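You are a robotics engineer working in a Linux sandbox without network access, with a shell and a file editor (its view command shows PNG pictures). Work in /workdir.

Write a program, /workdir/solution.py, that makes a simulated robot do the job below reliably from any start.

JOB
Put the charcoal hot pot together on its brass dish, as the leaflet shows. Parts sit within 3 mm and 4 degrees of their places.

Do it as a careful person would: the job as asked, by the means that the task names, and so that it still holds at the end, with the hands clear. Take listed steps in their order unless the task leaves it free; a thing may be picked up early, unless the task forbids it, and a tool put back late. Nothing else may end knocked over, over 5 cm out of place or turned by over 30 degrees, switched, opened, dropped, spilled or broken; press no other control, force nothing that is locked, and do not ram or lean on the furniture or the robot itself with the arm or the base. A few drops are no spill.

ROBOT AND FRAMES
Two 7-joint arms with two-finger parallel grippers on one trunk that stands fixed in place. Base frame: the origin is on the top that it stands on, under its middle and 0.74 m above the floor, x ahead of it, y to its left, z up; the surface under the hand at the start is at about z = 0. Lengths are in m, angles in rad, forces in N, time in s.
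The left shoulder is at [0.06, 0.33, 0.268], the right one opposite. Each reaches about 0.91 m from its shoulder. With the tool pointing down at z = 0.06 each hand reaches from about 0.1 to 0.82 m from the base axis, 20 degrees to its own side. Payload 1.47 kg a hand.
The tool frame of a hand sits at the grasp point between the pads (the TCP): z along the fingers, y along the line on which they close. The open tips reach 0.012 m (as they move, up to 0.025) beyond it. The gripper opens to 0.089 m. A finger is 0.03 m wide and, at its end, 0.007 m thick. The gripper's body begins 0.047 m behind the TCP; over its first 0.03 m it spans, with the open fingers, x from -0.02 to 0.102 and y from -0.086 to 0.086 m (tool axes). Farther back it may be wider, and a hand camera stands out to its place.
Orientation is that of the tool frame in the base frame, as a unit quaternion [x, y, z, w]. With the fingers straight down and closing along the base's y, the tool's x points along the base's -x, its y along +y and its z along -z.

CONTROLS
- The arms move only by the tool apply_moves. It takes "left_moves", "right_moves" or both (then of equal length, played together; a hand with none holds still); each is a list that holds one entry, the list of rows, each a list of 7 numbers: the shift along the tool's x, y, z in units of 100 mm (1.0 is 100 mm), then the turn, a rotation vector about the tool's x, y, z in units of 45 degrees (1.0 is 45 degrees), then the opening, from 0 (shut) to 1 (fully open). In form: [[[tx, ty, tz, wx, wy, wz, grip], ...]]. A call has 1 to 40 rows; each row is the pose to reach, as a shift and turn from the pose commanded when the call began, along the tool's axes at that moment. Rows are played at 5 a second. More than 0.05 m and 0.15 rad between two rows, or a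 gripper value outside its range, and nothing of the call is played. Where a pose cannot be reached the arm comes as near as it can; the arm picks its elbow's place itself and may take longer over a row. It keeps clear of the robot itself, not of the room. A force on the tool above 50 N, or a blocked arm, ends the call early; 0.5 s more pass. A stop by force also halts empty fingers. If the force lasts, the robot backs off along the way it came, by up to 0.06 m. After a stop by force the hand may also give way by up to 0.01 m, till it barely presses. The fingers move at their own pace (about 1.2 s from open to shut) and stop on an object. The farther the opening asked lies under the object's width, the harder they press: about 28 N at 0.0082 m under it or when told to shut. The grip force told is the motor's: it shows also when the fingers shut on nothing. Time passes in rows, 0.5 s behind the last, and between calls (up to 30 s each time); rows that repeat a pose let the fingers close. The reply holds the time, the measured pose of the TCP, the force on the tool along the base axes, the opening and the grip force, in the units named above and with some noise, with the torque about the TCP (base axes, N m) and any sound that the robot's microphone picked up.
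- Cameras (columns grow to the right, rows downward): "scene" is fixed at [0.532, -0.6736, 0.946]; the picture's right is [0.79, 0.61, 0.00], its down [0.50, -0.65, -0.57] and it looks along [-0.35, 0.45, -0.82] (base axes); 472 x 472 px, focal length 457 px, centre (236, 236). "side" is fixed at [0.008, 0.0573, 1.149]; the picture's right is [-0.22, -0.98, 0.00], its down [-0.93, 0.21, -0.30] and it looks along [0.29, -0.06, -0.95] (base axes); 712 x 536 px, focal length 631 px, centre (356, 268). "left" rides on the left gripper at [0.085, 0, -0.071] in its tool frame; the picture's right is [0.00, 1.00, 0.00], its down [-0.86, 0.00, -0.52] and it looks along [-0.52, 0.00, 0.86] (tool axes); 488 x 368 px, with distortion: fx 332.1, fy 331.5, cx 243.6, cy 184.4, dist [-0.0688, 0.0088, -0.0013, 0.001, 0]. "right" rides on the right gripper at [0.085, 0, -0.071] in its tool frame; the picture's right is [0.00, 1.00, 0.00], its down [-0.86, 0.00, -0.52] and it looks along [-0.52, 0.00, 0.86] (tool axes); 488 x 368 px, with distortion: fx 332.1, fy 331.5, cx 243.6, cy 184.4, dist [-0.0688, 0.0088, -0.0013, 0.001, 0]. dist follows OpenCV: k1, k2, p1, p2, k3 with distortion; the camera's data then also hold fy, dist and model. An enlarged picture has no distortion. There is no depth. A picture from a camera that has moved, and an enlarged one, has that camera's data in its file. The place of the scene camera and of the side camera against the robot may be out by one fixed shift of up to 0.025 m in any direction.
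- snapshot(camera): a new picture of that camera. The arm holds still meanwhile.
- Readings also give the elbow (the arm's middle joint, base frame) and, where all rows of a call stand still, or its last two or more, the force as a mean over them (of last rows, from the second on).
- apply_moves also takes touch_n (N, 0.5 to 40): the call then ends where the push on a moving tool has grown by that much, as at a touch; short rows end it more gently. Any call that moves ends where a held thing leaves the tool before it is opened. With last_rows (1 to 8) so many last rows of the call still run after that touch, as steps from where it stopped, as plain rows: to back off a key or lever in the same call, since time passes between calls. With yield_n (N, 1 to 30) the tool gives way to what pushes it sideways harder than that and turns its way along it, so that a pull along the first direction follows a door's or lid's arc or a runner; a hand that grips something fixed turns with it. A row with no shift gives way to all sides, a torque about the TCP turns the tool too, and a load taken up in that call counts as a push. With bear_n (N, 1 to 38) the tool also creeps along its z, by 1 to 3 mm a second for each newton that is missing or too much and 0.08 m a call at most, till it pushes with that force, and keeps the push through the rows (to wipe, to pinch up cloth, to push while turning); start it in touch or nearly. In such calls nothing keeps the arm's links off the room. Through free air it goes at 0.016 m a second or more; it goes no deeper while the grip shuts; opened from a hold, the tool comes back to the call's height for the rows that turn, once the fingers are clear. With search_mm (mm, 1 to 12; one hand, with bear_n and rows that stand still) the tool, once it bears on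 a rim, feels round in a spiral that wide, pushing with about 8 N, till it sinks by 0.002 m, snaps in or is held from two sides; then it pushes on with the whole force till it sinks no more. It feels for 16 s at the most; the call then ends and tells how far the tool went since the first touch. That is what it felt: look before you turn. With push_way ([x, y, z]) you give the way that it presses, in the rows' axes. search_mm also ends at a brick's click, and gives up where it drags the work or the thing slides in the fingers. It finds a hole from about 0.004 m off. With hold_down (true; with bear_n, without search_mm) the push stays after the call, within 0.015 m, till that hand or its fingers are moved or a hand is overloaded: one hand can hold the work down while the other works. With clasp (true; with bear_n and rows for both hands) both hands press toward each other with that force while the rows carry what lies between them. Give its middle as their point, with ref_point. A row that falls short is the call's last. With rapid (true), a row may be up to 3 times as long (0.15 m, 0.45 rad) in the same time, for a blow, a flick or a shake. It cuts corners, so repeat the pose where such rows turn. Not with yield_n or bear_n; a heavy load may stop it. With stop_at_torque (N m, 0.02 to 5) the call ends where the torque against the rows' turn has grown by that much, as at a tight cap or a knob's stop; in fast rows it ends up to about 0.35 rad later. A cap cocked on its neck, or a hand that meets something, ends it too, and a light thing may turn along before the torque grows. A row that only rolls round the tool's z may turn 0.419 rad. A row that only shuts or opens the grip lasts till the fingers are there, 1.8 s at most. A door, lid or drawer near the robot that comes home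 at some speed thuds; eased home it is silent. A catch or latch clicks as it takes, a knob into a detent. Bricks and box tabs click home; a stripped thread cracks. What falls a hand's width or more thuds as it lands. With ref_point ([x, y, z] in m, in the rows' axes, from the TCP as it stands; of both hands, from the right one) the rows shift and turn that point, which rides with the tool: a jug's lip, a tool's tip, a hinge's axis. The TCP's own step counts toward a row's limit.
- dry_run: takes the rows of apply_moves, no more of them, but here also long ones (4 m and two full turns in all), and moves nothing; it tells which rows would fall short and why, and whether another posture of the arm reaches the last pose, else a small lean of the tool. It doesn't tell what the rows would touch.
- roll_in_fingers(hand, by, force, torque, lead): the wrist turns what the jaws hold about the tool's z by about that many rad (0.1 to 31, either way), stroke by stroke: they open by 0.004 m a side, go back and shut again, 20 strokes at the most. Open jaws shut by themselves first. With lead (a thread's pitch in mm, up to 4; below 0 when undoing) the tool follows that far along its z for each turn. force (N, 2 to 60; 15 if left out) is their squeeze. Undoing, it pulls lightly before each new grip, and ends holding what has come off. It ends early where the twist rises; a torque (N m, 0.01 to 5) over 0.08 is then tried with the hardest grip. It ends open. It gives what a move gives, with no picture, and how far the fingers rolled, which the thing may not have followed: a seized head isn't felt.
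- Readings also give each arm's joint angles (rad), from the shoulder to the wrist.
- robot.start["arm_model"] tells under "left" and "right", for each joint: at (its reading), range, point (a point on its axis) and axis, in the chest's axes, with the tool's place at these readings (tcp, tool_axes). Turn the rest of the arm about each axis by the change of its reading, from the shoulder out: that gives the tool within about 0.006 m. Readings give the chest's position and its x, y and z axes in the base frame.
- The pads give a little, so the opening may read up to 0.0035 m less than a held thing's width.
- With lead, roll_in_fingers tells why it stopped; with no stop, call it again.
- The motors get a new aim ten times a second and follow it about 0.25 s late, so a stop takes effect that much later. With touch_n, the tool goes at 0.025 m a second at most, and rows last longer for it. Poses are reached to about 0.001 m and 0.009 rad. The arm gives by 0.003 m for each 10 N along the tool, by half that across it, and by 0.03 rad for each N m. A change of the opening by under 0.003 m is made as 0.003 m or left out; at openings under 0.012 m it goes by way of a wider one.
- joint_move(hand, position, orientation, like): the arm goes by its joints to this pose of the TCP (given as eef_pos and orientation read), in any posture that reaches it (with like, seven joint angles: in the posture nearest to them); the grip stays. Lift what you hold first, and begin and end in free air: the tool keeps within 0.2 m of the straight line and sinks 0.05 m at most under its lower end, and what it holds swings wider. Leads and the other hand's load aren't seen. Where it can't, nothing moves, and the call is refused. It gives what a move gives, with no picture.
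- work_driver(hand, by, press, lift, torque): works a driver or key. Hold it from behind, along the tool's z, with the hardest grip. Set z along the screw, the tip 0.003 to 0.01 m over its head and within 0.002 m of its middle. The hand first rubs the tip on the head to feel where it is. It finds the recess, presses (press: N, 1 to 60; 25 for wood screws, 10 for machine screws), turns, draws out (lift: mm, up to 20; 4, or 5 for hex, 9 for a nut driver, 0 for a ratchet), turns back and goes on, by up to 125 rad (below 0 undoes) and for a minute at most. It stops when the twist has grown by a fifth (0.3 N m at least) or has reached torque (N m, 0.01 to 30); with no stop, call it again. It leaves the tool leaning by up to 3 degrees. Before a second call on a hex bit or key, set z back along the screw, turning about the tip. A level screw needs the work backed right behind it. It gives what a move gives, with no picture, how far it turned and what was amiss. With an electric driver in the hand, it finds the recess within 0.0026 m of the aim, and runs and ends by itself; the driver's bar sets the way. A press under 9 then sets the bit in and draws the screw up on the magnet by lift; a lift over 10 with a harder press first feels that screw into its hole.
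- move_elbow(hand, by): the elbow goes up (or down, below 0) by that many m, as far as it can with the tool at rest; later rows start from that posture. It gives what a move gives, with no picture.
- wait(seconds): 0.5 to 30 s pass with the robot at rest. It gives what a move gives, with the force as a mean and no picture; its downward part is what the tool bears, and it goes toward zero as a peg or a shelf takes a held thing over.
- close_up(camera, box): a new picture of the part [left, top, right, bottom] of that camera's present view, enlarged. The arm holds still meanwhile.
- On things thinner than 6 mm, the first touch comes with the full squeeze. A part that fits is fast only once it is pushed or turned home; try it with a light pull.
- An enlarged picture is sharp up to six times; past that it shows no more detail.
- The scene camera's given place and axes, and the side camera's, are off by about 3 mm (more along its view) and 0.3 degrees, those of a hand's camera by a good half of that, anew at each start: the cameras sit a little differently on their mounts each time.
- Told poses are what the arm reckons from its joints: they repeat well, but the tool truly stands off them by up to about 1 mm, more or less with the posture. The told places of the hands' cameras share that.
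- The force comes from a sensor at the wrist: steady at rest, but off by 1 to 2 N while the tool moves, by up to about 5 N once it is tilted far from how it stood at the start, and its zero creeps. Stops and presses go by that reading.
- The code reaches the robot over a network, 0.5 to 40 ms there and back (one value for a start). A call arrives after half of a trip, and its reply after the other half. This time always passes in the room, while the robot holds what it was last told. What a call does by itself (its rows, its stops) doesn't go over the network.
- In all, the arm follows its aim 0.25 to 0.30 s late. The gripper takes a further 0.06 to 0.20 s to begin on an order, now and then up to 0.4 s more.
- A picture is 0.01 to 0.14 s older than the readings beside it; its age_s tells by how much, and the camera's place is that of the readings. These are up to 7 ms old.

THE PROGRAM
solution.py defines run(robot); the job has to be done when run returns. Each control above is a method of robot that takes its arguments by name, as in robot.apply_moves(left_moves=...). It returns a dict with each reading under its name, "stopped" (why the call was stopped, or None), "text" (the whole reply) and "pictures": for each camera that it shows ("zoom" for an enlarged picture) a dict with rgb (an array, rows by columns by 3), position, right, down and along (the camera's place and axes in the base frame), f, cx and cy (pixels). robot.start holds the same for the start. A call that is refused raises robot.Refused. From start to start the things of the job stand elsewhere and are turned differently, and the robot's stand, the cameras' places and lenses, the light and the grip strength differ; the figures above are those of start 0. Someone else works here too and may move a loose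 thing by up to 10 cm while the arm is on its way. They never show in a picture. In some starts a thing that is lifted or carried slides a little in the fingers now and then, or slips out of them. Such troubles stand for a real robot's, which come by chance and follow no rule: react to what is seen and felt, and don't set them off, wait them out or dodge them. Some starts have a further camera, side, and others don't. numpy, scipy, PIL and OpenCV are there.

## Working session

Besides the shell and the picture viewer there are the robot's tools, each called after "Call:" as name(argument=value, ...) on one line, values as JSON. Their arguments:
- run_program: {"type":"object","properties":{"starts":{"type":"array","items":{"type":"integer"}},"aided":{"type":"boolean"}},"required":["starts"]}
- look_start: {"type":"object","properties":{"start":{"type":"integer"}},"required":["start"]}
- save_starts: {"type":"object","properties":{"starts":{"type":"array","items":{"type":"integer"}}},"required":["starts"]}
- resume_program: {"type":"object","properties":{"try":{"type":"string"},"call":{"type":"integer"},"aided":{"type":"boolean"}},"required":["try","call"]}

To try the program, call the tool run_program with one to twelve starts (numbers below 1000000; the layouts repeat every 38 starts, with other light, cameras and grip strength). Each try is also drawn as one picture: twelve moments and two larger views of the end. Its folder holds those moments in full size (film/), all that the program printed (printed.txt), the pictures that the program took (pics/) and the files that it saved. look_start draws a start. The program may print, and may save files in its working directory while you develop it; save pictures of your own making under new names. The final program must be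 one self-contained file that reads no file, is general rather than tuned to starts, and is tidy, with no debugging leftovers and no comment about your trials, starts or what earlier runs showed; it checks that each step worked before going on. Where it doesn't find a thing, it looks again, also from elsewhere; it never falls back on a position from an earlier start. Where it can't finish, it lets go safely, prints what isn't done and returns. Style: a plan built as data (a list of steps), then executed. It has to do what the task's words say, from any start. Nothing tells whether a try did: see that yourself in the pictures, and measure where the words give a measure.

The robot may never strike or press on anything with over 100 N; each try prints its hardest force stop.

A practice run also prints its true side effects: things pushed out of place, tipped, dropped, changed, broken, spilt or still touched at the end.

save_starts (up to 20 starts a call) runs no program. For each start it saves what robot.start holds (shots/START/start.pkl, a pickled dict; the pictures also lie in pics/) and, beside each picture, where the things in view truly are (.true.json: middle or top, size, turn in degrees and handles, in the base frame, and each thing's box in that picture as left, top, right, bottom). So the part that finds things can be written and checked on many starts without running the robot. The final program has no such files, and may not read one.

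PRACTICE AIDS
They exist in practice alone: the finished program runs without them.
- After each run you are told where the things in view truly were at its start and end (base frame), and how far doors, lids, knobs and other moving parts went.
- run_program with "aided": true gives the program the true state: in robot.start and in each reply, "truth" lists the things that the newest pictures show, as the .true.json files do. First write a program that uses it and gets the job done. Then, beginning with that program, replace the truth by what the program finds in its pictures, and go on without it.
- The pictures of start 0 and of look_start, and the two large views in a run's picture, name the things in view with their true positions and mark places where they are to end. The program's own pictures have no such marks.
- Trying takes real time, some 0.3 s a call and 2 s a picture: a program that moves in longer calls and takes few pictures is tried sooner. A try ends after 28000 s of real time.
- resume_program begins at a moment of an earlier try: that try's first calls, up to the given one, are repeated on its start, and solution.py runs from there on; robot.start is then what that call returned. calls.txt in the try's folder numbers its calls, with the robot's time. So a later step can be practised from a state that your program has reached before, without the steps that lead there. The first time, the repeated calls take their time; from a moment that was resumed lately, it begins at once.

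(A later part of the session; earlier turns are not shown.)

```bash
cd /workdir/dev && cat s2_vision.py
```

```text
# ---------------------------------------------------------------- fitting shapes to pictures

def camera_pose(picture):
    pose = np.eye(4)
    pose[:3] = np.c_[picture["right"], picture["down"], picture["along"], picture["position"]]
    return frame(pose[:3, 3], turn_of(pose))


def ramp(value, zero, one):
    return np.clip((value - zero) / (one - zero), 0, 1)


def sample(image, pixels):
    return cv2.remap(image, pixels.astype(np.float32), None, cv2.INTER_LINEAR,
                     borderMode=cv2.BORDER_REPLICATE)


def colour_maps(rgb):
    """How well each pixel suits brass, copper, dark and steel, each from 0 to 1."""
    red, green, blue = cv2.split(cv2.GaussianBlur(rgb.astype(np.float32), (0, 0), 1) + 6)
    redness, yellowness = np.log(red / green), np.log(green / blue)
    brass = ramp(yellowness, 0.28, 0.5) * ramp(yellowness - redness, 0.05, 0.22)
    copper = ramp(redness, 0.3, 0.45) * ramp(yellowness - redness, 0.25, 0.1)
    dark = ramp(red, 150, 110) * ramp(redness + yellowness, 0.65, 0.4)
    steel = ramp(green, 45, 85) * ramp(redness + yellowness, 0.75, 0.45)
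    return cv2.merge([brass, copper, dark, steel])


class View:
    """An undistorted picture, with the poses of its camera and of the hand that bears it."""

    def __init__(self, picture, camera, tool, opening):
        self.rgb, self.focal = picture["rgb"], picture["f"]
        self.centre = np.array([picture["cx"], picture["cy"]]) - 0.5
        self.size = np.array(self.rgb.shape[1::-1])
        self.camera, self.tool = camera, tool
        self.fingers = fingers(tool, opening)
        self.colours = colour_maps(self.rgb)
        self.pyramid = [cv2.GaussianBlur(np.sqrt(self.rgb.astype(np.float32) + 5), (0, 0), 0.7)]
        for _ in range(3):
            self.pyramid.append(cv2.pyrDown(self.pyramid[-1]))

    @property
    def eye(self):
        return self.camera[:3, 3]

    def project(self, points):
        local = (points - self.eye) @ self.camera[:3, :3]
        return local[..., :2] / np.maximum(local[..., 2:], 0.01) * self.focal + self.centre

    def sees(self, points, blockers=()):
        pixels = self.project(points)
        seen = ((pixels > 3) & (pixels < self.size - 4)).all(1)
        for shape, pose in [*self.fingers, *blockers]:
            into = inverse(pose)
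            seen[seen] = ~shape.hides(apply(into, points[seen]), apply(into, self.eye))
        return seen

    def edges_of(self, body, blockers):
        """The body's edge samples that show in this view, in its own frame."""
        edges = body.shape.edges_from(apply(inverse(body.pose), self.eye))
        return edges[self.sees(apply(body.pose, edges[:, :3]), blockers)]

    def match(self, edges, spread):
        """Seek picture edges across the samples: gives normals, offsets (pixels) and weights."""
        level = int(np.clip(np.log2(spread / 2), 0, 3))
        pixels = self.project(edges[:, :3])
        along = unit(self.project(edges[:, :3] + 1e-5 * edges[:, 3:]) - pixels)
        normals = along[:, ::-1] * (1, -1)
        reach = int(2.5 * spread / 2 ** level + 2)
        steps = np.arange(-reach, reach + 0.1, 0.5)
        strip = pixels[:, None] / 2 ** level + steps[:, None] * normals[:, None]
        shades = sum(sample(self.pyramid[level], strip + k * along[:, None]) for k in (-1.5, 0, 1.5)) / 3
        slope = length(shades[:, 2:] - shades[:, :-2])
        before, here, after = slope[:, :-2], slope[:, 1:-1], slope[:, 2:]
        peak = (here > before) & (here >= after)
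        between = peak * 0.25 * (before - after) / np.minimum(before - 2 * here + after, -1e-6)
        offsets = (steps[2:-2] + between) * 2 ** level
        votes = peak * here ** 2 / (here ** 2 + 0.25 ** 2) * np.exp(-0.5 * (offsets / spread) ** 2)
        return normals, (votes * offsets).sum(1) / (votes.sum(1) + 1e-9), votes.max(1)

    def pull(self, edges, middle, width):
        """Normal equations for the shift and turn (about `middle`) that the edges ask for."""
        normals, offsets, weights = self.match(edges, width)
        points = edges[:, :3]
        flow = (self.project(points + 1e-5 * np.eye(3)[:, None]) - self.project(points)) / 1e-5
        by_shift = (flow * normals).sum(2).T
        jacobian = np.c_[by_shift, np.cross(points - middle, by_shift)]
        weighted = jacobian.T * weights / (weights + 0.3)
        return weighted @ jacobian, weighted @ offsets

    def scale(self, point):
        """Pixels to the metre at that point."""
        return self.focal / length(point - self.eye)

    def colour_match(self, body, blockers):
        """How well the picture suits the body's colour at each skin sample that shows."""
        skin, colours = body.shape.skin_from(apply(inverse(body.pose), self.eye))
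        points = apply(body.pose, skin)
        seen = self.sees(points, blockers)
        column, row = np.round(self.project(points[seen])).astype(int).T
        return self.colours[row, column, colours[seen]]


# How far a fit may take a pose from its guess: x, y, z, tilt about x and y, yaw.
FREE = np.array([0.02, 0.02, 0.01, 0.3, 0.3, 0.3])
LEVEL = np.array([0.02, 0.02, 0.3 * MM, 0.001, 0.001, 0.05])
SNUG = np.array([0.4 * MM, 0.4 * MM, 0.1 * MM, 0.001, 0.001, 0.001])
CONVINCING, CERTAIN = 0.45, 0.6  # the qualities at which a fit is believed, and a search ended


def fit(body, views, blockers=(), spread=4 * MM, slack=FREE, rounds=14):
    """Move the body until its edges lie on those of the pictures, from `spread` away at most."""
    start, gone = body.pose, np.zeros(6)
    for turn in range(rounds):
        if turn % 5 == 0:
            shown = [(view, view.edges_of(body, blockers)) for view in views]
        middle = middle_of(body)
        firmness, pull = np.diag(slack ** -2.0), -gone / slack ** 2
        for view, edges in shown:
            if len(edges) >= 12:
                widest = max(spread * view.scale(middle), 1.0)
                width = widest * (0.8 / widest) ** min(1, turn / (rounds - 3))
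                matrix, vector = view.pull(moved_edges(body.pose, edges), middle, width)
                firmness += matrix / (2.5 * width) ** 2
                pull += vector / (2.5 * width) ** 2
        step = np.linalg.solve(firmness, pull)
        gone += step
        body = nudged(body, step)
    drift = 0.0 if body.shape.fold else yaw_of(inverse(start) @ body.pose)
    return Body(body.shape, body.pose @ spun(-drift))


def doubt(body, view, blockers, slack):
    """The covariance of a pose that was fitted to this view alone."""
    firmness = np.diag(slack ** -2.0)
    edges = view.edges_of(body, blockers)
    if len(edges) >= 12:
        matrix, _ = view.pull(moved_edges(body.pose, edges), middle_of(body), 1.0)
        firmness += matrix / (len(edges) + 50) / (0.1 * MM * view.scale(middle_of(body))) ** 2
    return inverse(firmness)


def votes(body, views, blockers=()):
    edge_votes, colour_votes = [np.zeros(15)], [np.zeros(1)]
    for view in views:
        edges = view.edges_of(body, blockers)
        if len(edges):
            width = max(0.7, 0.3 * MM * view.scale(middle_of(body)))
            edge_votes.append(view.match(moved_edges(body.pose, edges), width)[2])
            colour_votes.append(view.colour_match(body, blockers))
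    return np.concatenate(edge_votes).mean(), np.concatenate(colour_votes).mean()


def quality(body, views, blockers=()):
    """How well edges and colours bear out that the body is there, from 0 to 1."""
    edge, colour = votes(body, views, blockers)
    return edge * ramp(colour, -0.1, 0.35)


def ranked(rated):
    return sorted(rated, key=lambda entry: -entry[0])


def best_of(bodies, views, blockers):
    """The quality and the body that suits the views best."""
    return ranked((quality(body, views, blockers), body) for body in bodies)[0]


def best_turn(body, views, blockers=(), slack=FREE):
    """The body, turned about its axis so that its window, handles, knobs or fins match."""
    shape, pose = body
    if not shape.fold:
        return body
    turns = np.arange(0, 2 * np.pi / shape.fold, 4 * DEG)
    lines = shape.lines_from(10 * UP)
    telling = lines[np.abs(np.cross(unit(lines[:, :3] * (1, 1, 0)), lines[:, 3:])[:, 2]) < 0.999999]
    edges = np.vstack([moved_edges(spun(turn), telling[::len(telling) // 150 + 1]) for turn in turns])
    scores = np.zeros(len(edges))
    for view in views:
        seen = view.sees(apply(pose, edges[:, :3]), [body, *blockers])
        if seen.any():
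            width = max(1.0, 1.2 * MM * view.scale(middle_of(body)))
            scores[seen] += view.match(moved_edges(pose, edges[seen]), width)[2] - 0.2
    scores = scores.reshape(len(turns), -1).sum(1)
    peaks = np.flatnonzero((scores >= np.roll(scores, 1)) & (scores >= np.roll(scores, -1)))
    rivals = [fit(Body(shape, pose @ spun(turns[k])), views, blockers, 2 * MM, slack, rounds=7)
              for k in sorted(peaks, key=lambda k: -scores[k])[:3]]
    return best_of(rivals, views, blockers)[1]


def best_fit(body, views, blockers=(), slack=FREE):
    """Fit from several guesses about the given one; gives the quality and body of the best."""
    strides = [stride for stride in np.diag([5 * MM] * 3 + [0.15] * 3)[:5] if (stride < slack).all()]
    fits = [fit(body, views, blockers, 1.2 * MM, slack, rounds=10)]
    fits += [fit(nudged(body, step), views, blockers, 3 * MM, slack)
             for step in [np.zeros(6), *strides, *np.negative(strides)]]
    best = best_of(fits, views, blockers)[1]
    return best_of([best, fit(best, views, blockers, MM, slack, rounds=10)], views, blockers)


def window_bearing(stand, views):
    """The side on which the window, 45 degrees wide, breaks the fire stand's smooth wall."""
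    outward = np.array([heading(angle) for angle in around(720)])
    wall = STAND.radius * outward + np.arange(8, 40)[:, None, None] * MM * UP
    jambs, clutter, shown = np.zeros((3, 720))
    for view in views:
        points = wall + fit(stand, [view], (), 1.5 * MM, LEVEL).pose[:3, 3]
        facing = ramp((unit(view.eye - points[0]) * outward).sum(1), 0.1, 0.4)
        shades = sample(view.pyramid[0], view.project(points))
        jambs += facing * length(np.roll(shades, 1, 1) - np.roll(shades, -1, 1)).mean(0)
        clutter += facing * length(shades[3:] - shades[:-3]).mean(0)
        shown += facing
    jambs, clutter = jambs / (shown + 0.3), clutter / (shown + 0.3)
    score = (np.roll(jambs, 45) + np.roll(jambs, -45)) * sum(np.roll(clutter, k) for k in range(-45, 46)) ** 2
    return around(720)[score.argmax()]


@lru_cache(maxsize=None)
def template(shape, tilt, direction, turn):
    """A shape's edges and colours as seen from above when it rests in that attitude."""
    pose = frame(turn=tilt * heading(direction)) @ spun(turn) @ frame(-shape.middle)
    pose[2, 3] -= apply(pose, shape.cloud)[:, 2].min()
    eye = apply(inverse(pose), 0.45 * UP)
    edges = moved_edges(pose, shape.edges_from(eye))
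    edges = edges[np.abs(edges[:, 5]) < 0.8]
    skin, colours = shape.skin_from(eye)
    return pose, edges[::len(edges) // 160 + 1], apply(pose, skin), colours


def attitudes(shape, tilts):
    for tilt in tilts:
        directions = around(max(1, round(16 * np.sin(tilt * DEG))))
        turns = around(3) / 6 if shape is BRIQUETTE else [0.0]
        yield from itertools.product([tilt * DEG], directions, turns)


class Sweep:
    """Edges and colours of several views, laid over each other on level planes above the table."""
    CELL, LAYER, MARGIN = 3 * MM, 8 * MM, 40

    def __init__(self, views, low, high):
        self.views = views
        self.origin = np.array(low) - self.MARGIN * self.CELL
        self.cells = ((np.array(high) - low) / self.CELL).astype(int)
        self.size = self.cells + 2 * self.MARGIN
        self.plans = [self.from_above(view) for view in views]
        self.layers = {}

    def from_above(self, view):
        """The view laid on the table: edge direction (2), colours (4) and where it shows (1)."""
        x, y = np.meshgrid(*[(np.arange(3 * count) - 1) * self.CELL / 3 for count in self.size])
        pixels = view.project(np.stack([x + self.origin[0], y + self.origin[1], 0 * x], -1))
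        free = np.zeros(view.size[::-1], np.float32)
        free[4:-4, 4:-4] = 1
        for finger in view.fingers:
            for solid in finger.shape.solids:
                outline = view.project(apply(finger.pose, solid.edges[:, :3])).astype(np.int32)
                cv2.fillConvexPoly(free, cv2.convexHull(outline), 0)
        free = sample(cv2.erode(free, np.ones((11, 11))), pixels)
        shades = sample(view.pyramid[0], pixels)
        dx, dy = (cv2.Sobel(shades, -1, *order, scale=1 / 8) for order in ((1, 0), (0, 1)))
        xx, yy, xy = (dx * dx).sum(2), (dy * dy).sum(2), (dx * dy).sum(2)
        direction = np.dstack([xx - yy, 2 * xy]) / (xx + yy + 0.25 ** 2)[..., None]
        plan = np.dstack([cv2.GaussianBlur(direction, (0, 0), 1.2), sample(view.colours, pixels),
                          np.ones_like(free)]) * free[..., None]
        return cv2.resize(plan, tuple(self.size), interpolation=cv2.INTER_AREA)

    def erase(self, body):
        """Take a body that has been found out of the views."""
        points = cloud_of(body)
        for view, plan in zip(self.views, self.plans):
            shadow = view.eye + (points - view.eye) * view.eye[2] / (view.eye[2] - points[:, 2:])
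            cells = np.round((shadow[:, :2] - self.origin) / self.CELL).astype(np.int32)
            mask = cv2.fillConvexPoly(np.zeros(plan.shape[:2], np.uint8), cv2.convexHull(cells), 1)
            plan[mask > 0] = 0
        self.layers = {}

    def layer(self, index):
        if index not in self.layers:
            total = 0
            for view, plan in zip(self.views, self.plans):
                share = index * self.LAYER / view.eye[2]
                warp = np.c_[np.eye(2) * (1 - share), share * (view.eye[:2] - self.origin) / self.CELL]
                total = total + cv2.warpAffine(plan, warp, tuple(self.size))
            self.layers[index] = np.moveaxis(total[..., :6] / (total[..., 6:] + 0.15), 2, 0).copy()
        return self.layers[index]

    def under(self, point):
        """What the views show at this offset from every place of the searched area."""
        column, row = np.round(point[:2] / self.CELL).astype(int) + self.MARGIN
        layer = self.layer(round(point[2] / self.LAYER))
        return layer[:, row:row + self.cells[1], column:column + self.cells[0]]

    def guesses(self, shape, attitude, floor):
        """The likeliest places of the shape in one attitude, as pairs of score and body."""
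        pose, edges, skin, colours = template(shape, *attitude)
        edge_score, colour_score = np.zeros((2, *self.cells[::-1]), np.float32)
        for edge in edges:
            maps, angle = self.under(edge[:3] + floor * UP), 2 * bearing(edge[3:])
            edge_score -= cv2.addWeighted(maps[0], np.cos(angle), maps[1], np.sin(angle), 0)
        for point, colour in zip(skin, colours):
            colour_score += self.under(point + floor * UP)[2 + colour]
        score = edge_score / len(edges) * ramp(colour_score / len(skin), 0.05, 0.6)
        main = np.bincount(colours).argmax()
        if COLOURS[main] in "bc":
            about = ring(min(shape.bound + 0.012, 0.115), floor)[::4, :3]
            score *= 1 - 0.9 * sum(self.under(point)[2 + main] for point in about) / len(about)
        for _ in range(3):
            _, best, _, cell = cv2.minMaxLoc(score)
            place = self.origin + (np.array(cell) + self.MARGIN) * self.CELL
            yield best, Body(shape, frame((*place, floor)) @ pose)
            cv2.circle(score, cell, 5, -1, -1)

    def find(self, shape, others, tilts, floors=(5 * MM,)):
        """Search for a shape clear of the other bodies; gives qualities and bodies, best first."""
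        guesses = [guess for attitude in attitudes(shape, tilts) for floor in floors
                   for guess in self.guesses(shape, attitude, floor)]
        found, places = [], np.zeros((0, 3))
        for _, body in ranked(guesses):
            if (length(places - middle_of(body)) < 0.035).sum() > len(tilts) or overlaps(body, others):
                continue
            places = np.vstack([places, middle_of(body)])
            views = [view for view in self.views if view.sees(cloud_of(body)[::20]).mean() > 0.3]
            body = best_turn(fit(body, views, others, 4 * MM, rounds=10), views, others)
            if not overlaps(body, others):
                found = ranked(found + [(quality(body, views, others), body)])
            if len(places) >= 4 * len(tilts) or found and found[0][0] > CERTAIN:
                break
        return found


def overlaps(body, others):
    """Whether a body would stick in the table or in another body."""
    points = cloud_of(body)[::3]
    if points[:, 2].min() < -8 * MM:
        return True
    return any((shape.distance(apply(inverse(pose), points)) < 0).mean() > 0.1 for shape, pose in others
               if length(middle_of(body) - apply(pose, shape.middle)) < body.shape.bound + shape.bound)
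```

```bash
cd /workdir/dev && cat s3_arm.py s9_debug.py
```

```text
# ---------------------------------------------------------------- one arm

class Arm:
    """Moves one hand and takes pictures with its camera."""
    UPPER_ARM, FOREARM, CRANK, HAND = 0.298, 0.351, 0.076, 0.247

    def __init__(self, robot, name):
        self.robot, self.name = robot, name
        self.side = 1 if name == "left" else -1
        start = robot.start
        self.shoulder = np.add(start["arm_model"][name]["point"][0], start["chest position"])
        self.asked_opening = FULL_OPENING
        self.read(start)
        self.easy_joints = self.joints[:6] + [0.0]
        self.lens = start["pictures"][name]
        self.mount = inverse(self.pose) @ camera_pose(self.lens)
        self.camera_error = np.zeros(3)
        self.held = None  # a body in the tool's frame

    def read(self, reply):
        turn = Rotation.from_quat(reply[self.name + "_orientation"]).as_rotvec()
        self.pose = frame(reply[self.name + "_eef_pos"], turn)
        self.opening = reply[self.name + "_opening"]
        self.elbow = np.array(reply[self.name + "_elbow"])
        self.joints = list(reply[self.name + "_joint angles"])
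        return reply

    def load(self):
        return Body(self.held.shape, self.pose @ self.held.pose)

    def note_load(self, body):
        self.held = Body(body.shape, inverse(self.pose) @ body.pose)

    def placing(self, pose):
        """The tool pose that brings the held part to a pose."""
        return pose @ inverse(self.held.pose)

    def polar(self, pose):
        """Radius, bearing and height about the shoulder; the wrist's turn; the tool's lean."""
        out = pose[:3, 3] - self.shoulder
        lean = swing(-UP, pose[:3, 2])
        yaw = bearing((frame(turn=-lean) @ pose)[:3, 0])
        return np.r_[length(out[:2]), bearing(out), pose[2, 3], wrap(yaw - bearing(out)), lean[:2]]

    def from_polar(self, values):
        radius, angle, z, turn, *lean = values
        position = np.r_[self.shoulder[:2], z] + radius * heading(angle)
        return frame(position, lean + [0]) @ spun(angle + turn) @ FLIP

    def posture(self, pose):
        """With the elbow up: the back of the hand, the wrist, and the way the forearm points."""
        axis = pose[:3, 2]
        heel = pose[:3, 3] - self.HAND * axis
        forearm = (heel - self.shoulder) * (1, 1, 0)
        for _ in range(2):
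            wrist = heel - self.CRANK * unit(forearm - (forearm @ axis) * axis)
            span = wrist - self.shoulder
            bend = (self.FOREARM ** 2 + span @ span - self.UPPER_ARM ** 2) / (2 * self.FOREARM * length(span))
            slope = np.arcsin(unit(span)[2]) - np.arccos(min(bend, 1)) - 0.22
            forearm = np.cos(slope) * heading(bearing(span)) + np.sin(slope) * UP
        return heel, wrist, forearm

    def strain(self, pose):
        """How awkward a tool pose is for the arm: about 0 at ease, infinite out of reach."""
        heel, wrist, forearm = self.posture(pose)
        crank, span = unit(heel - wrist), length(wrist - self.shoulder)
        ahead = (wrist - self.shoulder) @ heading(bearing(heel - self.shoulder))
        bend = np.arctan2(forearm @ crank, forearm @ pose[:3, 2])
        turn = np.arccos(np.clip(crank @ pose[:3, 0], -1, 1))
        if not (0.115 < span < 0.635 and ahead > 0.06 and bend > 0.45 and turn < 2.75 and heel[2] < 0.63):
            return np.inf
        return (0.05 * turn + 2 * max(0, turn - 2.2) + 2 * max(0, 0.7 - bend)
                + 20 * max(0, 0.14 - ahead) + 20 * max(0, span - 0.59))

    def limbs(self, pose=None, opening=None):
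        """Fingers, palm, wrist and forearm as bodies: where they are, or would be at a pose."""
        pose = self.pose if pose is None else pose
        heel, wrist, forearm = self.posture(pose)
        return [*fingers(pose, opening or self.opening), Body(PALM, pose),
                Body(LINK, frame(heel, swing(UP, unit(wrist - heel)))),
                Body(LINK, frame(wrist - 0.08 * forearm, swing(UP, -forearm)))]

    def cloud(self, pose, opening=None):
        """Points all over the limbs and the held part at a tool pose."""
        clouds = [apply(limb.pose, limb.shape.cloud[::3]) for limb in self.limbs(pose, opening)]
        return np.vstack(clouds + ([apply(pose, cloud_of(self.held))] if self.held else []))

    def way(self, start, end, step=0.04):
        """Poses along a straight line, bent round the arm's foot, that spare the wrist's stop."""
        first, last = self.polar(start), self.polar(end)
        values = np.linspace(first, last, 50)
        out = np.linspace(start[:2, 3], end[:2, 3], 50) - self.shoulder[:2]
        values[:, 0] = np.maximum(length(out), min(first[0], last[0], 0.26))
        values[:, 1] = bearing(out.T)
        radius, angle, z, turn, *lean = np.diff(values, axis=0).T
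        strides = np.maximum(length(np.c_[radius, angle * values[1:, 0], z]),
                             0.3 * (np.abs(angle + turn) + np.hypot(*lean)))
        gone = np.r_[0, np.cumsum(strides + 1e-9)]
        marks = np.linspace(0, gone[-1], int(gone[-1] / step) + 2)[1:]
        return [self.from_polar([np.interp(mark, gone, column) for column in values.T]) for mark in marks]

    def route(self, goals, step):
        """The way through several poses."""
        return [pose for start, end in zip([self.pose] + goals, goals) for pose in self.way(start, end, step)]

    def viewpoints(self, target, azimuth, slant, distance, aside=0.0):
        """Poses from which the camera looks down at a target about like that, the easiest first."""
        options = []
        for turn, change, ahead, further in itertools.product(
                (0, -0.35, 0.35), np.arange(-0.6, 0.7, 0.15), (-0.12, 0, 0.12), (0, -0.04, 0.04, 0.09)):
            pose = pointing_down(target, azimuth + turn, 0.42 + ahead - slant - change)
            sight = apply(pitched(-0.42 - ahead), (distance + further) * UP) + (0, aside, 0)
            pose = pose @ frame(-sight - self.mount[:3, 3])
            cost = self.strain(pose) + abs(turn) + abs(change) + 0.5 * abs(ahead) + 5 * abs(further)
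            options += [(-cost, pose)] if cost < np.inf else []
        return [pose for _, pose in ranked(options)]

    def rows(self, poses):
        rows, turn = [], np.zeros(3)
        for pose in poses:
            step = inverse(self.pose) @ pose
            short = turn_of(step)
            turn = min(short, short - 2 * np.pi * unit(short), key=lambda t: length(t - turn))
            rows.append(np.r_[step[:3, 3] / 0.1, turn / (np.pi / 4),
                              self.asked_opening / FULL_OPENING].tolist())
        return {self.name + "_moves": [rows]}

    def is_at(self, pose):
        miss = inverse(self.pose) @ pose
        return length(miss[:3, 3]) < 7 * MM and length(turn_of(miss)) < 4 * DEG

    def can_follow(self, goals):
        """Ask the robot whether the hand can pass through these poses from where it is."""
        try:
            return "fall short" not in self.robot.dry_run(**self.rows(self.route(goals, 0.15)[:40]))["text"]
        except self.robot.Refused:
            return False

    def play(self, poses, **guard):
        """Pass through the poses; tells why the arm was stopped on the way, if it was."""
        for first in range(0, len(poses), 20):
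            stretch = poses[first:first + 20]
            try:
                reply = self.read(self.robot.apply_moves(**self.rows(stretch), **guard))
            except self.robot.Refused as refusal:
                raise OutOfReach(f"the {self.name} hand cannot move so: {refusal}") from refusal
            if reply["stopped"]:
                return reply["stopped"]
            if not self.is_at(stretch[-1]):
                raise OutOfReach(f"the {self.name} hand fell short")
        return None

    def go(self, *goals, step=0.04):
        """Move through free air and come to rest."""
        stopped = self.play(self.route(list(goals), step) + [goals[-1]])
        if stopped:
            raise Trouble(f"the {self.name} hand was {stopped}")

    def feel(self, goal, force, step):
        """Move slowly toward a pose, until the hand is there or meets something."""
        self.play(self.way(self.pose, goal, step), touch_n=force)

    def grip(self, opening):
        if opening != self.asked_opening or opening == 0:
            self.asked_opening = float(np.clip(opening, 0, FULL_OPENING))
            self.play([self.pose] * 3)

    def unwind(self, pose):
        """Go to a pose by the joints, in a posture like the one the arm began in."""
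        orientation = Rotation.from_matrix(pose[:3, :3]).as_quat().tolist()
        with suppress(self.robot.Refused):
            self.read(self.robot.joint_move(hand=self.name, position=pose[:3, 3].tolist(),
                                            orientation=orientation, like=self.easy_joints))

    def raise_elbow(self):
        """Bring the elbow back over the arm if turning the wrist has swung it aside."""
        out = self.posture(self.pose)[1] - self.shoulder
        if abs((self.elbow - self.shoulder) @ unit(np.cross(UP, out))) > 0.08:
            with suppress(self.robot.Refused):
                self.read(self.robot.move_elbow(hand=self.name, by=0.3))

    def look(self, points=None):
        """A picture of the whole field of view, or one enlarged around the points."""
        size = np.array(self.lens["rgb"].shape[1::-1])
        low, high = np.zeros(2), size
        if points is not None:
            local = apply(inverse(self.pose @ self.mount), points)
            pixels = (local[:, :2] / np.maximum(local[:, 2:], 0.02) * self.lens["f"]
                      + (self.lens["cx"], self.lens["cy"]))
            low, high = np.clip(pixels.min(0) - 16, 0, size), np.clip(pixels.max(0) + 16, 0, size)
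            half = size / 2 * max(((high - low) / size).max(), 0.2)
            centre = np.clip((low + high) / 2, half, size - half)
            low, high = centre - half, centre + half
        box = [int(round(value)) for value in (*low, *high)]
        picture = self.robot.close_up(camera=self.name, box=box)["pictures"]["zoom"]
        told = camera_pose(picture)
        tool = told @ inverse(self.mount)
        return View(picture, told @ frame(self.camera_error), tool, self.opening)




# ---- development hooks (never in the final file)
import time as _t, pickle as _p, traceback as _tb, builtins as _b
_LOG=open('log.txt','w');_S=dict(t=0,n=0,t0=_t.time(),calls=0)
def _log(*a): _b.print(f"{_S['t']:6.1f} c{_S['calls']}",*a,file=_LOG,flush=True)
def print(*a): _log('PRINT',*a);_b.print(*[str(x)[:160] for x in a])
def _ps(p): return f"{(p[:3,3]*1000).round(1)} tilt {tilt_of(p)/DEG:.1f} yaw {yaw_of(p)/DEG:.1f}"
def _st(s): return f"{(s[:3]*1000).round(1)} {(s[3:]/DEG).round(1)}"
def _wrap(cls,name,after=None,before=None):
    f=getattr(cls,name)
    def g(*a,**k):
        if before: before(*a,**k)
        r=f(*a,**k)
        if after: after(r,*a,**k)
        return r
    setattr(cls,name,g)
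def _read(r,arm,reply): _S['t']=reply.get('time',0);_S['last']=reply
_wrap(Arm,'read',_read)
def _look(v,arm,points=None):
    _S['n']+=1;v.n=_S['n'];v.who=arm.name[0]
    _p.dump(dict(png=cv2.imencode('.png',v.rgb)[1],f=v.focal,c=v.centre+.5,pose=v.camera,tool=v.tool,opening=arm.opening),open(f'v{v.n:03d}.pkl','wb'))
_wrap(Arm,'look',_look)
_FITS=[]
_bf=best_fit
def best_fit(body,views,blockers=(),slack=FREE):
    t=_t.process_time();q,b=_bf(body,views,blockers,slack)
    e=votes(b,views,blockers)
    _log(f"   fit#{len(_FITS)}",body.shape.name,[v.who+str(v.n) for v in views],f"q {q:.2f} ({e[0]:.2f}/{e[1]:.2f}) n {sum(len(v.edges_of(b,blockers)) for v in views)} moved",_st(step_between(body,b)),f"{_t.process_time()-t:.1f}s")
    _FITS.append(dict(name=body.shape.name,guess=body.pose,pose=b.pose,q=q,views=[v.n for v in views],slack=slack,blockers=[(o.shape.name,o.pose) for o in [*blockers,*views[0].fingers[2:]]]))
    return q,b
_wrap(Job,'relate',lambda r,job,body,base,*a:_log('  relate',body.shape.name,_ps(inverse(job.seated(body.shape).pose)@r.pose)))
_wrap(Job,'locate',lambda r,job,s:_log(' located',s.name,_ps(r.pose),(middle_of(r)*1000).round(1)))
_wrap(Job,'fit_part',lambda r,job,p:_log(' DONE',p.shape.name,'site',_ps(job.site)))
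_wrap(Job,'free_spot',lambda r,*a:_log(' spot',r.round(3)))
_wrap(Job,'choose_grasp',lambda r,job,arm,body,*a:_log(' grasp',arm.name,*(('pitch',round(tilt_of(r[1]@FLIP)/DEG),arm.polar(body.pose@r[1]).round(2),arm.polar(r[2]@r[1]).round(2),'tilt',round(tilt_of(r[2])/DEG)) if r else ['none'])))
_wrap(Arm,'feel',lambda r,arm,goal,force,step:_log('  feel',r,'left',((goal[:3,3]-arm.pose[:3,3])*1000).round(1),'F',_S['last'][arm.name+'_ft_force'],str(_S['last']['stopped'])[:60]))
_wrap(Arm,'grip',lambda r,arm,o:_log('  grip',arm.name,round(o,4),arm.opening))
_wrap(Arm,'can_follow',lambda r,arm,o:r or _log('  cannot follow'))
_wrap(Sweep,'find',lambda r,sw,shape,*a,**k:_log('  sweep',shape.name,[(round(float(q),2),(middle_of(b)*1000).round().tolist(),round(tilt_of(b.pose)/DEG)) for q,b in r[:3]]))
_co=carry_out
def carry_out(job,step):
    _log('STEP',step.title)
    if _S.get('state'):
        s=_S.pop('state');N={x.name:x for x in SEATS};job.site=s['site'];job.built=[N[n] for n in s['built']];job.loose={N[n]:Body(N[n],p) for n,p in s['loose']}
        for a,c in zip(job.arms,s['cam']): a.camera_error=c
    _p.dump(dict(site=job.site,built=[s.name for s in job.built],loose=[(s.name,b.pose) for s,b in job.loose.items()],cam=[a.camera_error for a in job.arms],title=step.title),open(f"state{_S['calls']}.pkl",'wb'))
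    r=_co(job,step)
    if 'truth' in _S:
        T=_S['truth'];d=np.array(T['brass dish']['centre'])
        _log(' TRUE',*[f"{n.split()[-1]}{((np.array(t['centre'])-d*(1,1,0))*1000).round().astype(int).tolist()}y{t['yaw']:.0f}t{t['tilt']}" for n,t in T.items() if length((t['centre']-d)[:2])<.03])
    if step.action.__name__=='calibrate': _log(' calib',[(a.camera_error*1000).round(2) for a in job.arms],_ps(job.site))
    return r
class _R:
    def __init__(s,r): s.r=r
    def __getattr__(s,k):
        f=getattr(s.r,k)
        if k in('start','Refused'): return f
        def g(**a):
            _S['calls']+=1
            r=f(**a)
            if r.get('truth'): _S.setdefault('truth',{}).update({t['name']:t for t in (r['truth']['things'] if isinstance(r['truth'],dict) else r['truth'])})
            if k=='apply_moves' and 'out of reach' in r['text']: _log('   SHORT',[r[n+'_eef_pos']+r[n+'_joint angles'] for n in('left','right') if n+'_moves' in a])
            if k=='dry_run' and 'fall short' in r['text']: _log('   dry',r['text'][:200])
            if k=='apply_moves' and (r['stopped'] and 'touch_n' not in a or r.get('sound')): _log('   STOP',r['stopped'],r.get('sound'))
            return r
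        return g
_run=run
def _resume(s):
    _S['state']=s;del PLAN[:[x.title for x in PLAN].index(s['title'])]
def run(robot):
    for n in('left','right'):
        if n not in robot.start['pictures']: robot.start['pictures'][n]=robot.snapshot(camera=n)['pictures'][n]
    try: _run(_R(robot))
    except Exception: _log(_tb.format_exc());raise
    finally:
        _p.dump(_FITS,open('fits.pkl','wb'));_b.print(f"robot {_S['t']:.0f}s real {_t.time()-_S['t0']:.0f}s cpu {_t.process_time():.0f}s pics {_S['n']}")
```

```bash
cd /workdir/dev && sed -n 1,300p s4_job.py
```

```text
# ---------------------------------------------------------------- how the parts are handled

class Grip:
    """Where the pads pinch a part (mm, in its frame), with the tips `depth` beyond that point.

    The tool comes from above and closes along x, unless it is rolled about y (degrees);
    `spin` turns the whole grip about the part's axis.
    """

    def __init__(self, point, depth, width, opening, roll=0, spin=0):
        self.place = spun(spin * DEG) @ frame(np.array(point) * MM, (0, roll * DEG, 0)) @ spun(np.pi / 2)
        self.depth, self.width, self.opening = depth * MM, width * MM, opening * MM

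    def options(self, fold):
        """Tool poses in the part's frame, each with how far it is from the plain one."""
        centred = length(self.place[:2, 3]) == 0
        for spin, side, pitch, shallow in itertools.product(
                around(fold or 18), around(1 if centred else 2), np.arange(-90, 91, 15) * DEG, (0, 5 * MM)):
            back = frame((self.depth - shallow - tip_reach(self.width)) * UP)
            grasp = spun(spin) @ self.place @ pointing_down(0 * UP, side, pitch) @ back
            yield grasp, abs(pitch) + 80 * shallow


# seat: the height of the part's foot over the table; halts: the heights over the seat at which it
# is lined up with its base (all mm); grips: the one to fit it with, then one for when it has toppled.
Part = namedtuple("Part", "shape base seat halts grips")
PARTS = [
    Part(PAN, DISH, 5, (22,), [Grip((0, 0, 20), 7, 71, 89), Grip((0, 0, 6), 7, 71, 89, 180)]),
    Part(STAND, DISH, 5, (40, 18), [Grip((47.3, 0, 56), 8, 6, 26), Grip((47.3, 0, 8), 8, 6, 26, 180)]),
    Part(GRATE, STAND, 45, (32,), [Grip((0, 0, 20), 9, 12, 36), Grip((35, 0, 3), 10, 6, 26, 90)]),
    Part(BRIQUETTE, STAND, 51, (34,), [Grip((0, 0, 30), 10, 41, 64), Grip((0, 0, 26), 8, 47, 68, 0, 30)]),
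    Part(POT, STAND, 57, (48, 20), [Grip((0, 0, 107), 12, 61, 86), Grip((43, 0, 2), 7, 6, 26, 180)]),
    Part(DIVIDER, POT, 71, (118, 42), [Grip((0, 62, 35), 10, 3, 24), Grip((0, 62, 20), 10, 3, 24, 180)]),
    Part(LID, POT, 119, (70, 16), [Grip((58, 0, 35), 7, 17.5, 32), Grip((78, 0, 5), 9, 10, 32, 101, 90)]),
    Part(PIPE, POT, 165, (22,), [Grip((0, 0, 37), 10, 52, 78), Grip((0, 0, 14), 8, 56, 80, 180)]),
    Part(CAP, PIPE, 210, (17,), [Grip((0, 0, 25), 8, 17.5, 40), Grip((0, 0, 6), 8, 54, 76, 180)])]
SEATS = {DISH: 0.0, **{part.shape: part.seat * MM for part in PARTS}}
EASIEST_FIRST = (POT, LID, STAND, GRATE, CAP, BRIQUETTE, PIPE, PAN, DIVIDER)
UPRIGHT, TOPPLED = (0,), (22, 45, 68, 90, 115, 150, 180)  # tilts in degrees
UNSEEN = np.diag(np.array([1.5 * MM, 1.5 * MM, 0.7 * MM, 0.002, 0.002, 0.03]) ** 2)
BOARDS = 0.012  # the height of the boards that the parts lie on, and a little more
LEAN = 66 * DEG  # the most that a hand leans while it takes or puts a part
TRIES = 8


@lru_cache(maxsize=None)
def assembly(shapes):
    """The parts that have been put together, as one shape."""
    solids = [Moved(solid, frame(SEATS[shape] * UP)) for shape in shapes for solid in shape.solids]
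    return Shape("hot pot", solids, fold=2 if POT in shapes else 0)


def resting_poses(shape, grasp, spot):
    """Poses on a spot in which a part that is held like that stands as upright as the hand allows."""
    lean = swing(grasp[:3, 2], -UP)
    for tilt in {max(0.0, length(lean) - share * LEAN) for share in (0.5, 0.75, 0.99)}:
        pose = frame(turn=tilt * unit(lean)) @ frame(-shape.middle)
        pose = lifted(pose, -apply(pose, shape.cloud)[:, 2].min())
        yield from (frame(spot, turn * UP) @ pose for turn in around(12))


class Job:
    """What the robot knows of the table, and the actions that PLAN is made of."""

    def __init__(self, robot):
        self.arms = [Arm(robot, "left"), Arm(robot, "right")]
        self.site = np.eye(4)  # the pose of the dish, turned as the leaflet's parts are
        self.built = []
        self.loose = {}
        self.taken = None  # where the held part came from, and the opening it was held with
        self.tried = []  # grasps of the present part, so that another is chosen after a failure

    def seated(self, shape):
        return Body(shape, lifted(self.site, SEATS[shape]))

    def bodies(self, but=None):
        everything = [*map(self.seated, self.built), *self.loose.values()]
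        return [body for body in everything if body.shape is not but]

    def arm_for(self, point):
        return self.arms[int(point[1] < self.site[1, 3])]

    def other(self, arm):
        return self.arms[int(arm is self.arms[0])]

    # ------------------------------------------------------------ getting about

    def travel(self, arm, goal):
        """Take a hand, and what it holds, just over everything in its way to a pose."""
        poses = [arm.pose] + arm.way(arm.pose, goal, 0.025 if arm.held else 0.035)
        points = hand_cloud(np.eye(4), arm.opening)
        points = np.vstack([points, cloud_of(arm.held)]) if arm.held else points
        clouds, heights = np.array([apply(pose, points) for pose in poses]), np.array(poses)[:, 2, 3]
        tops = np.maximum(skyline(clouds, self.bodies(), 0.03), BOARDS if arm.held else 0.11)
        needed = heights + (tops - clouds[..., 2]).max(1) + 0.022
        if not arm.held:
            needed = np.maximum(needed, heights)
        apart = length(np.array(poses)[:, None, :2, 3] - np.array(poses)[:, :2, 3])
        needed = (needed - 2.5 * apart).max(1)
        needed = np.minimum(np.maximum.accumulate(needed), np.maximum.accumulate(needed[::-1])[::-1])
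        poses = [lifted(pose, rise) for pose, rise in zip(poses, needed - heights)]
        arm.go(poses[0], *poses, poses[-1], goal, step=0.03 if arm.held else 0.04)
        if not arm.held:
            arm.raise_elbow()

    def aim(self, arm, *sight):
        """Take a hand's camera to a viewpoint, or as near to it as it gets."""
        pose = arm.viewpoint(*sight)
        if length(pose[:3, 3] - arm.pose[:3, 3]) > 0.02 or pose[:3, 0] @ arm.pose[:3, 0] < 0.99:
            with suppress(OutOfReach):
                self.travel(arm, pose)

    def stand_by(self, arm):
        """Take a hand to its own side, from where it watches the top of the hot pot."""
        top = max(SEATS[shape] + shape.height for shape in self.built)
        self.aim(arm, apply(self.site, 0.8 * top * UP), arm.side * 75 * DEG, 58 * DEG, 0.4)

    # ------------------------------------------------------------ finding things

    def scan(self, pitch):
        """Sweep both cameras over the table on either side of the site."""
        rows = {arm: [pointing_down((0.42, self.site[1, 3] + arm.side * y, 0.34), 0, pitch)
                      for y in (0.44, 0.27, 0.1)] for arm in self.arms}
        for arm, poses in rows.items():
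            self.travel(arm, poses[0])
        views = []
        for arm, poses in rows.items():
            for pose in poses[::-1]:
                self.travel(arm, pose)
                views.append(arm.look())
        return Sweep(views, (0.04, self.site[1, 3] - 0.62), (0.62, self.site[1, 3] + 0.62))

    def look_at(self, arm, point, distance, points=None, turn=0.0):
        """Two pictures of a place, taken side by side."""
        out = point - arm.shoulder
        slant = np.interp(length(out[:2]), (0.15, 0.45), (0.6, 0.2)) + 0.2 * abs(turn)
        views = []
        for aside in (-0.25 * distance, 0.25 * distance):
            self.aim(arm, point, bearing(out) + turn, slant, distance, aside)
            views.append(arm.look(points))
        return views

    def look_round(self, arm, body):
        """Pictures of a body from three sides."""
        self.stand_by(self.other(arm))
        middle, views = middle_of(body), []
        for turn in arm.side * np.array([-1.9, 0, 1.9]):
            self.aim(arm, middle, bearing(middle - arm.shoulder) + turn, 0.6, 0.3)
            views.append(arm.look(cloud_of(body)))
        return views

    def inspect(self, guesses, others):
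        """Look closely at a place; gives the one of the guesses that is borne out, if any."""
        middle = middle_of(guesses[0])
        arm = self.arm_for(middle)
        if self.built:
            self.stand_by(self.other(arm))
        views = self.look_at(arm, middle, 0.25 + 0.7 * guesses[0].shape.height,
                             middle + 1.2 * (cloud_of(guesses[0]) - middle))
        _, body = ranked(best_fit(guess, views, others) for guess in guesses)[0]
        score, body = best_of([body, best_turn(body, views, others)], views, others)
        return body if score >= CONVINCING else None

    def confirm(self, found, others):
        """Inspect the likeliest places of a search until one is borne out."""
        guesses = [body for _, body in ranked((score - 0.15 * (tilt_of(body.pose) > 0.5), body)
                                              for score, body in found if score > 0.25)]
        for _ in range(3):
            here = [length(middle_of(body) - middle_of(guesses[0])) < 0.03 for body in guesses]
            body = self.inspect(list(itertools.compress(guesses, here))[:4], others) if guesses else None
            if body:
                return body
            guesses = [body for body, near in zip(guesses, here) if not near]
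        return None

    def sweeps(self, point):
        """Ever wider searches: about a point from two sides, then over the whole table twice."""
        if point is not None:
            arm, point = self.arm_for(point), point * (1, 1, 0.5)
            for turn in (0, arm.side * 1.2):
                self.stand_by(self.other(arm))
                yield Sweep(self.look_at(arm, point, 0.38, turn=turn), point[:2] - 0.18, point[:2] + 0.18)
        for pitch in (0.3, 0.0):
            yield self.scan(pitch)

    def locate(self, shape):
        """The pose of a loose part: where it was last seen, or else wherever it has got to."""
        last, others = self.loose.get(shape), self.bodies(but=shape)
        body = last and self.inspect([last], others)
        for count, sweep in enumerate(() if body else self.sweeps(last and middle_of(last))):
            on_table = count % 2 == 0
            for other in others if on_table else ():
                sweep.erase(other)
            floors = (5 * MM,) if on_table else np.arange(5 * MM, SEATS[shape] + 0.04, 0.02)
            body = self.confirm(sweep.find(shape, others, UPRIGHT, floors)
                                + sweep.find(shape, others, TOPPLED, floors), others)
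            if body:
                break
        if not body:
            raise Trouble(f"the {shape.name} is nowhere to be seen")
        if shape is BRIQUETTE and body.pose[2, 2] < 0:
            body = nudged(body, np.r_[0, 0, 0, np.pi * body.pose[:3, 0]])
        self.loose[shape] = body
        return body

    def find_site(self):
        """Search for the dish, with whatever stands on it."""
        whole, others = assembly(tuple(self.built) or (DISH,)), list(self.loose.values())
        for sweep in self.sweeps(apply(self.site, whole.middle) if self.built else None):
            body = self.confirm(sweep.find(whole, [], UPRIGHT, (0.0,)), others)
            if body:
                turn = wrap(yaw_of(body.pose) - yaw_of(self.site), np.pi) if whole.fold else 0.0
                self.site = frame(body.pose[:3, 3] * (1, 1, 0), (yaw_of(self.site) + turn) * UP)
                self.built = self.built or [DISH]
                if STAND in self.built and not whole.fold:
                    self.find_window()
                return
        raise Trouble("the brass dish is nowhere to be seen")

    def find_window(self):
        """Turn the site as the fire stand is turned: the leaflet lines the other parts up with it."""
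        stand = self.seated(STAND)
        arm = min(self.arms, key=lambda arm: length(middle_of(stand) - arm.shoulder))
        views = self.look_round(arm, stand) + self.side_views()
        self.site = frame(self.site[:3, 3], (window_bearing(stand, views) + np.pi / 2) * UP)

    def calibrate(self):
        """Find how far each camera sits off its told place: all its views must show one dish."""
        for arm in self.arms:
            views = self.look_round(arm, self.seated(DISH))
            scores, dishes = zip(*(best_fit(self.seated(DISH), [view]) for view in views))
            matrix = np.vstack([np.c_[-view.camera[:3, :3], np.eye(3, 2)] for view in views])
            places = np.concatenate([middle_of(dish) - DISH.middle for dish in dishes])
            solution = np.linalg.lstsq(matrix, places, rcond=None)[0]
            if min(scores) < CONVINCING or np.abs(matrix @ solution - places).max() > 3 * MM:
                self.find_site()
                raise Trouble("the views of the dish do not agree")
            arm.camera_error += solution[:3]
            self.site[:2, 3] = solution[3:]

    def survey(self):
        """Note roughly where each loose part lies."""
        sweep = self.scan(0.3)
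        sweep.erase(self.seated(DISH))
        for shape in EASIEST_FIRST:
            found = [] if shape in self.loose else sweep.find(shape, self.bodies(), UPRIGHT)
            if found and found[0][0] > 0.5:
                self.loose[shape] = found[0][1]
                sweep.erase(self.loose[shape])
        for shape in [shape for shape in EASIEST_FIRST if shape not in self.loose]:
            others = self.bodies()
            found = sweep.find(shape, others, UPRIGHT) + sweep.find(shape, others, TOPPLED)
            self.loose[shape] = self.confirm(found, others) or self.locate(shape)

    def sight(self, view, body=None):
        """The site as a view shows it, going by a wide part other than the body; None if it is not there."""
        for shape in (LID, POT, DISH):
            if shape in self.built and not (body and SEATS[body.shape] <= SEATS[shape]):
                blockers = self.bodies(but=shape) + ([body] if body else [])
                score, seen = best_fit(self.seated(shape), [view], blockers, LEVEL)
                if score >= CONVINCING:
                    return frame(seen.pose[:3, 3] * (1, 1, 0), yaw_of(seen.pose) * UP)
        return None

    def close_look(self, arm, *bodies):
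        """A picture of the hot pot and of the bodies over it."""
        return arm.look(np.vstack([cloud_of(body) for body in [*map(self.seated, self.built), *bodies]]))

    def side_views(self, *bodies):
        """Pictures of the hot pot from the left and from the right."""
        for arm in self.arms:
            self.stand_by(arm)
        return [self.close_look(arm, *bodies) for arm in self.arms]

    def check_site(self):
        """Make sure that the dish is where it was."""
        for arm in self.arms:
            self.stand_by(arm)
            site = self.sight(self.close_look(arm))
            if site is not None:
                self.site = site
                return
        self.find_site()

    def relate(self, body, base, views):
        """Where a part is, measured in each view against its base so that camera errors cancel."""
        others, sites = self.bodies(but=body.shape), []
        firmness, pull = np.zeros((6, 6)), np.zeros(6)
        for view in views:
            score, seen = best_fit(body, [view], others)
            if score < CONVINCING:
                continue
            step, spread = step_between(body, seen), doubt(seen, view, others, FREE)
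            site = self.sight(view, seen)
            if site is None:
                spread += UNSEEN
            else:
                sites.append(site)
                blockers = [seen, *self.bodies(but=base)]
                below = fit(Body(base, lifted(site, SEATS[base])), [view], blockers, MM, SNUG, rounds=8)
```

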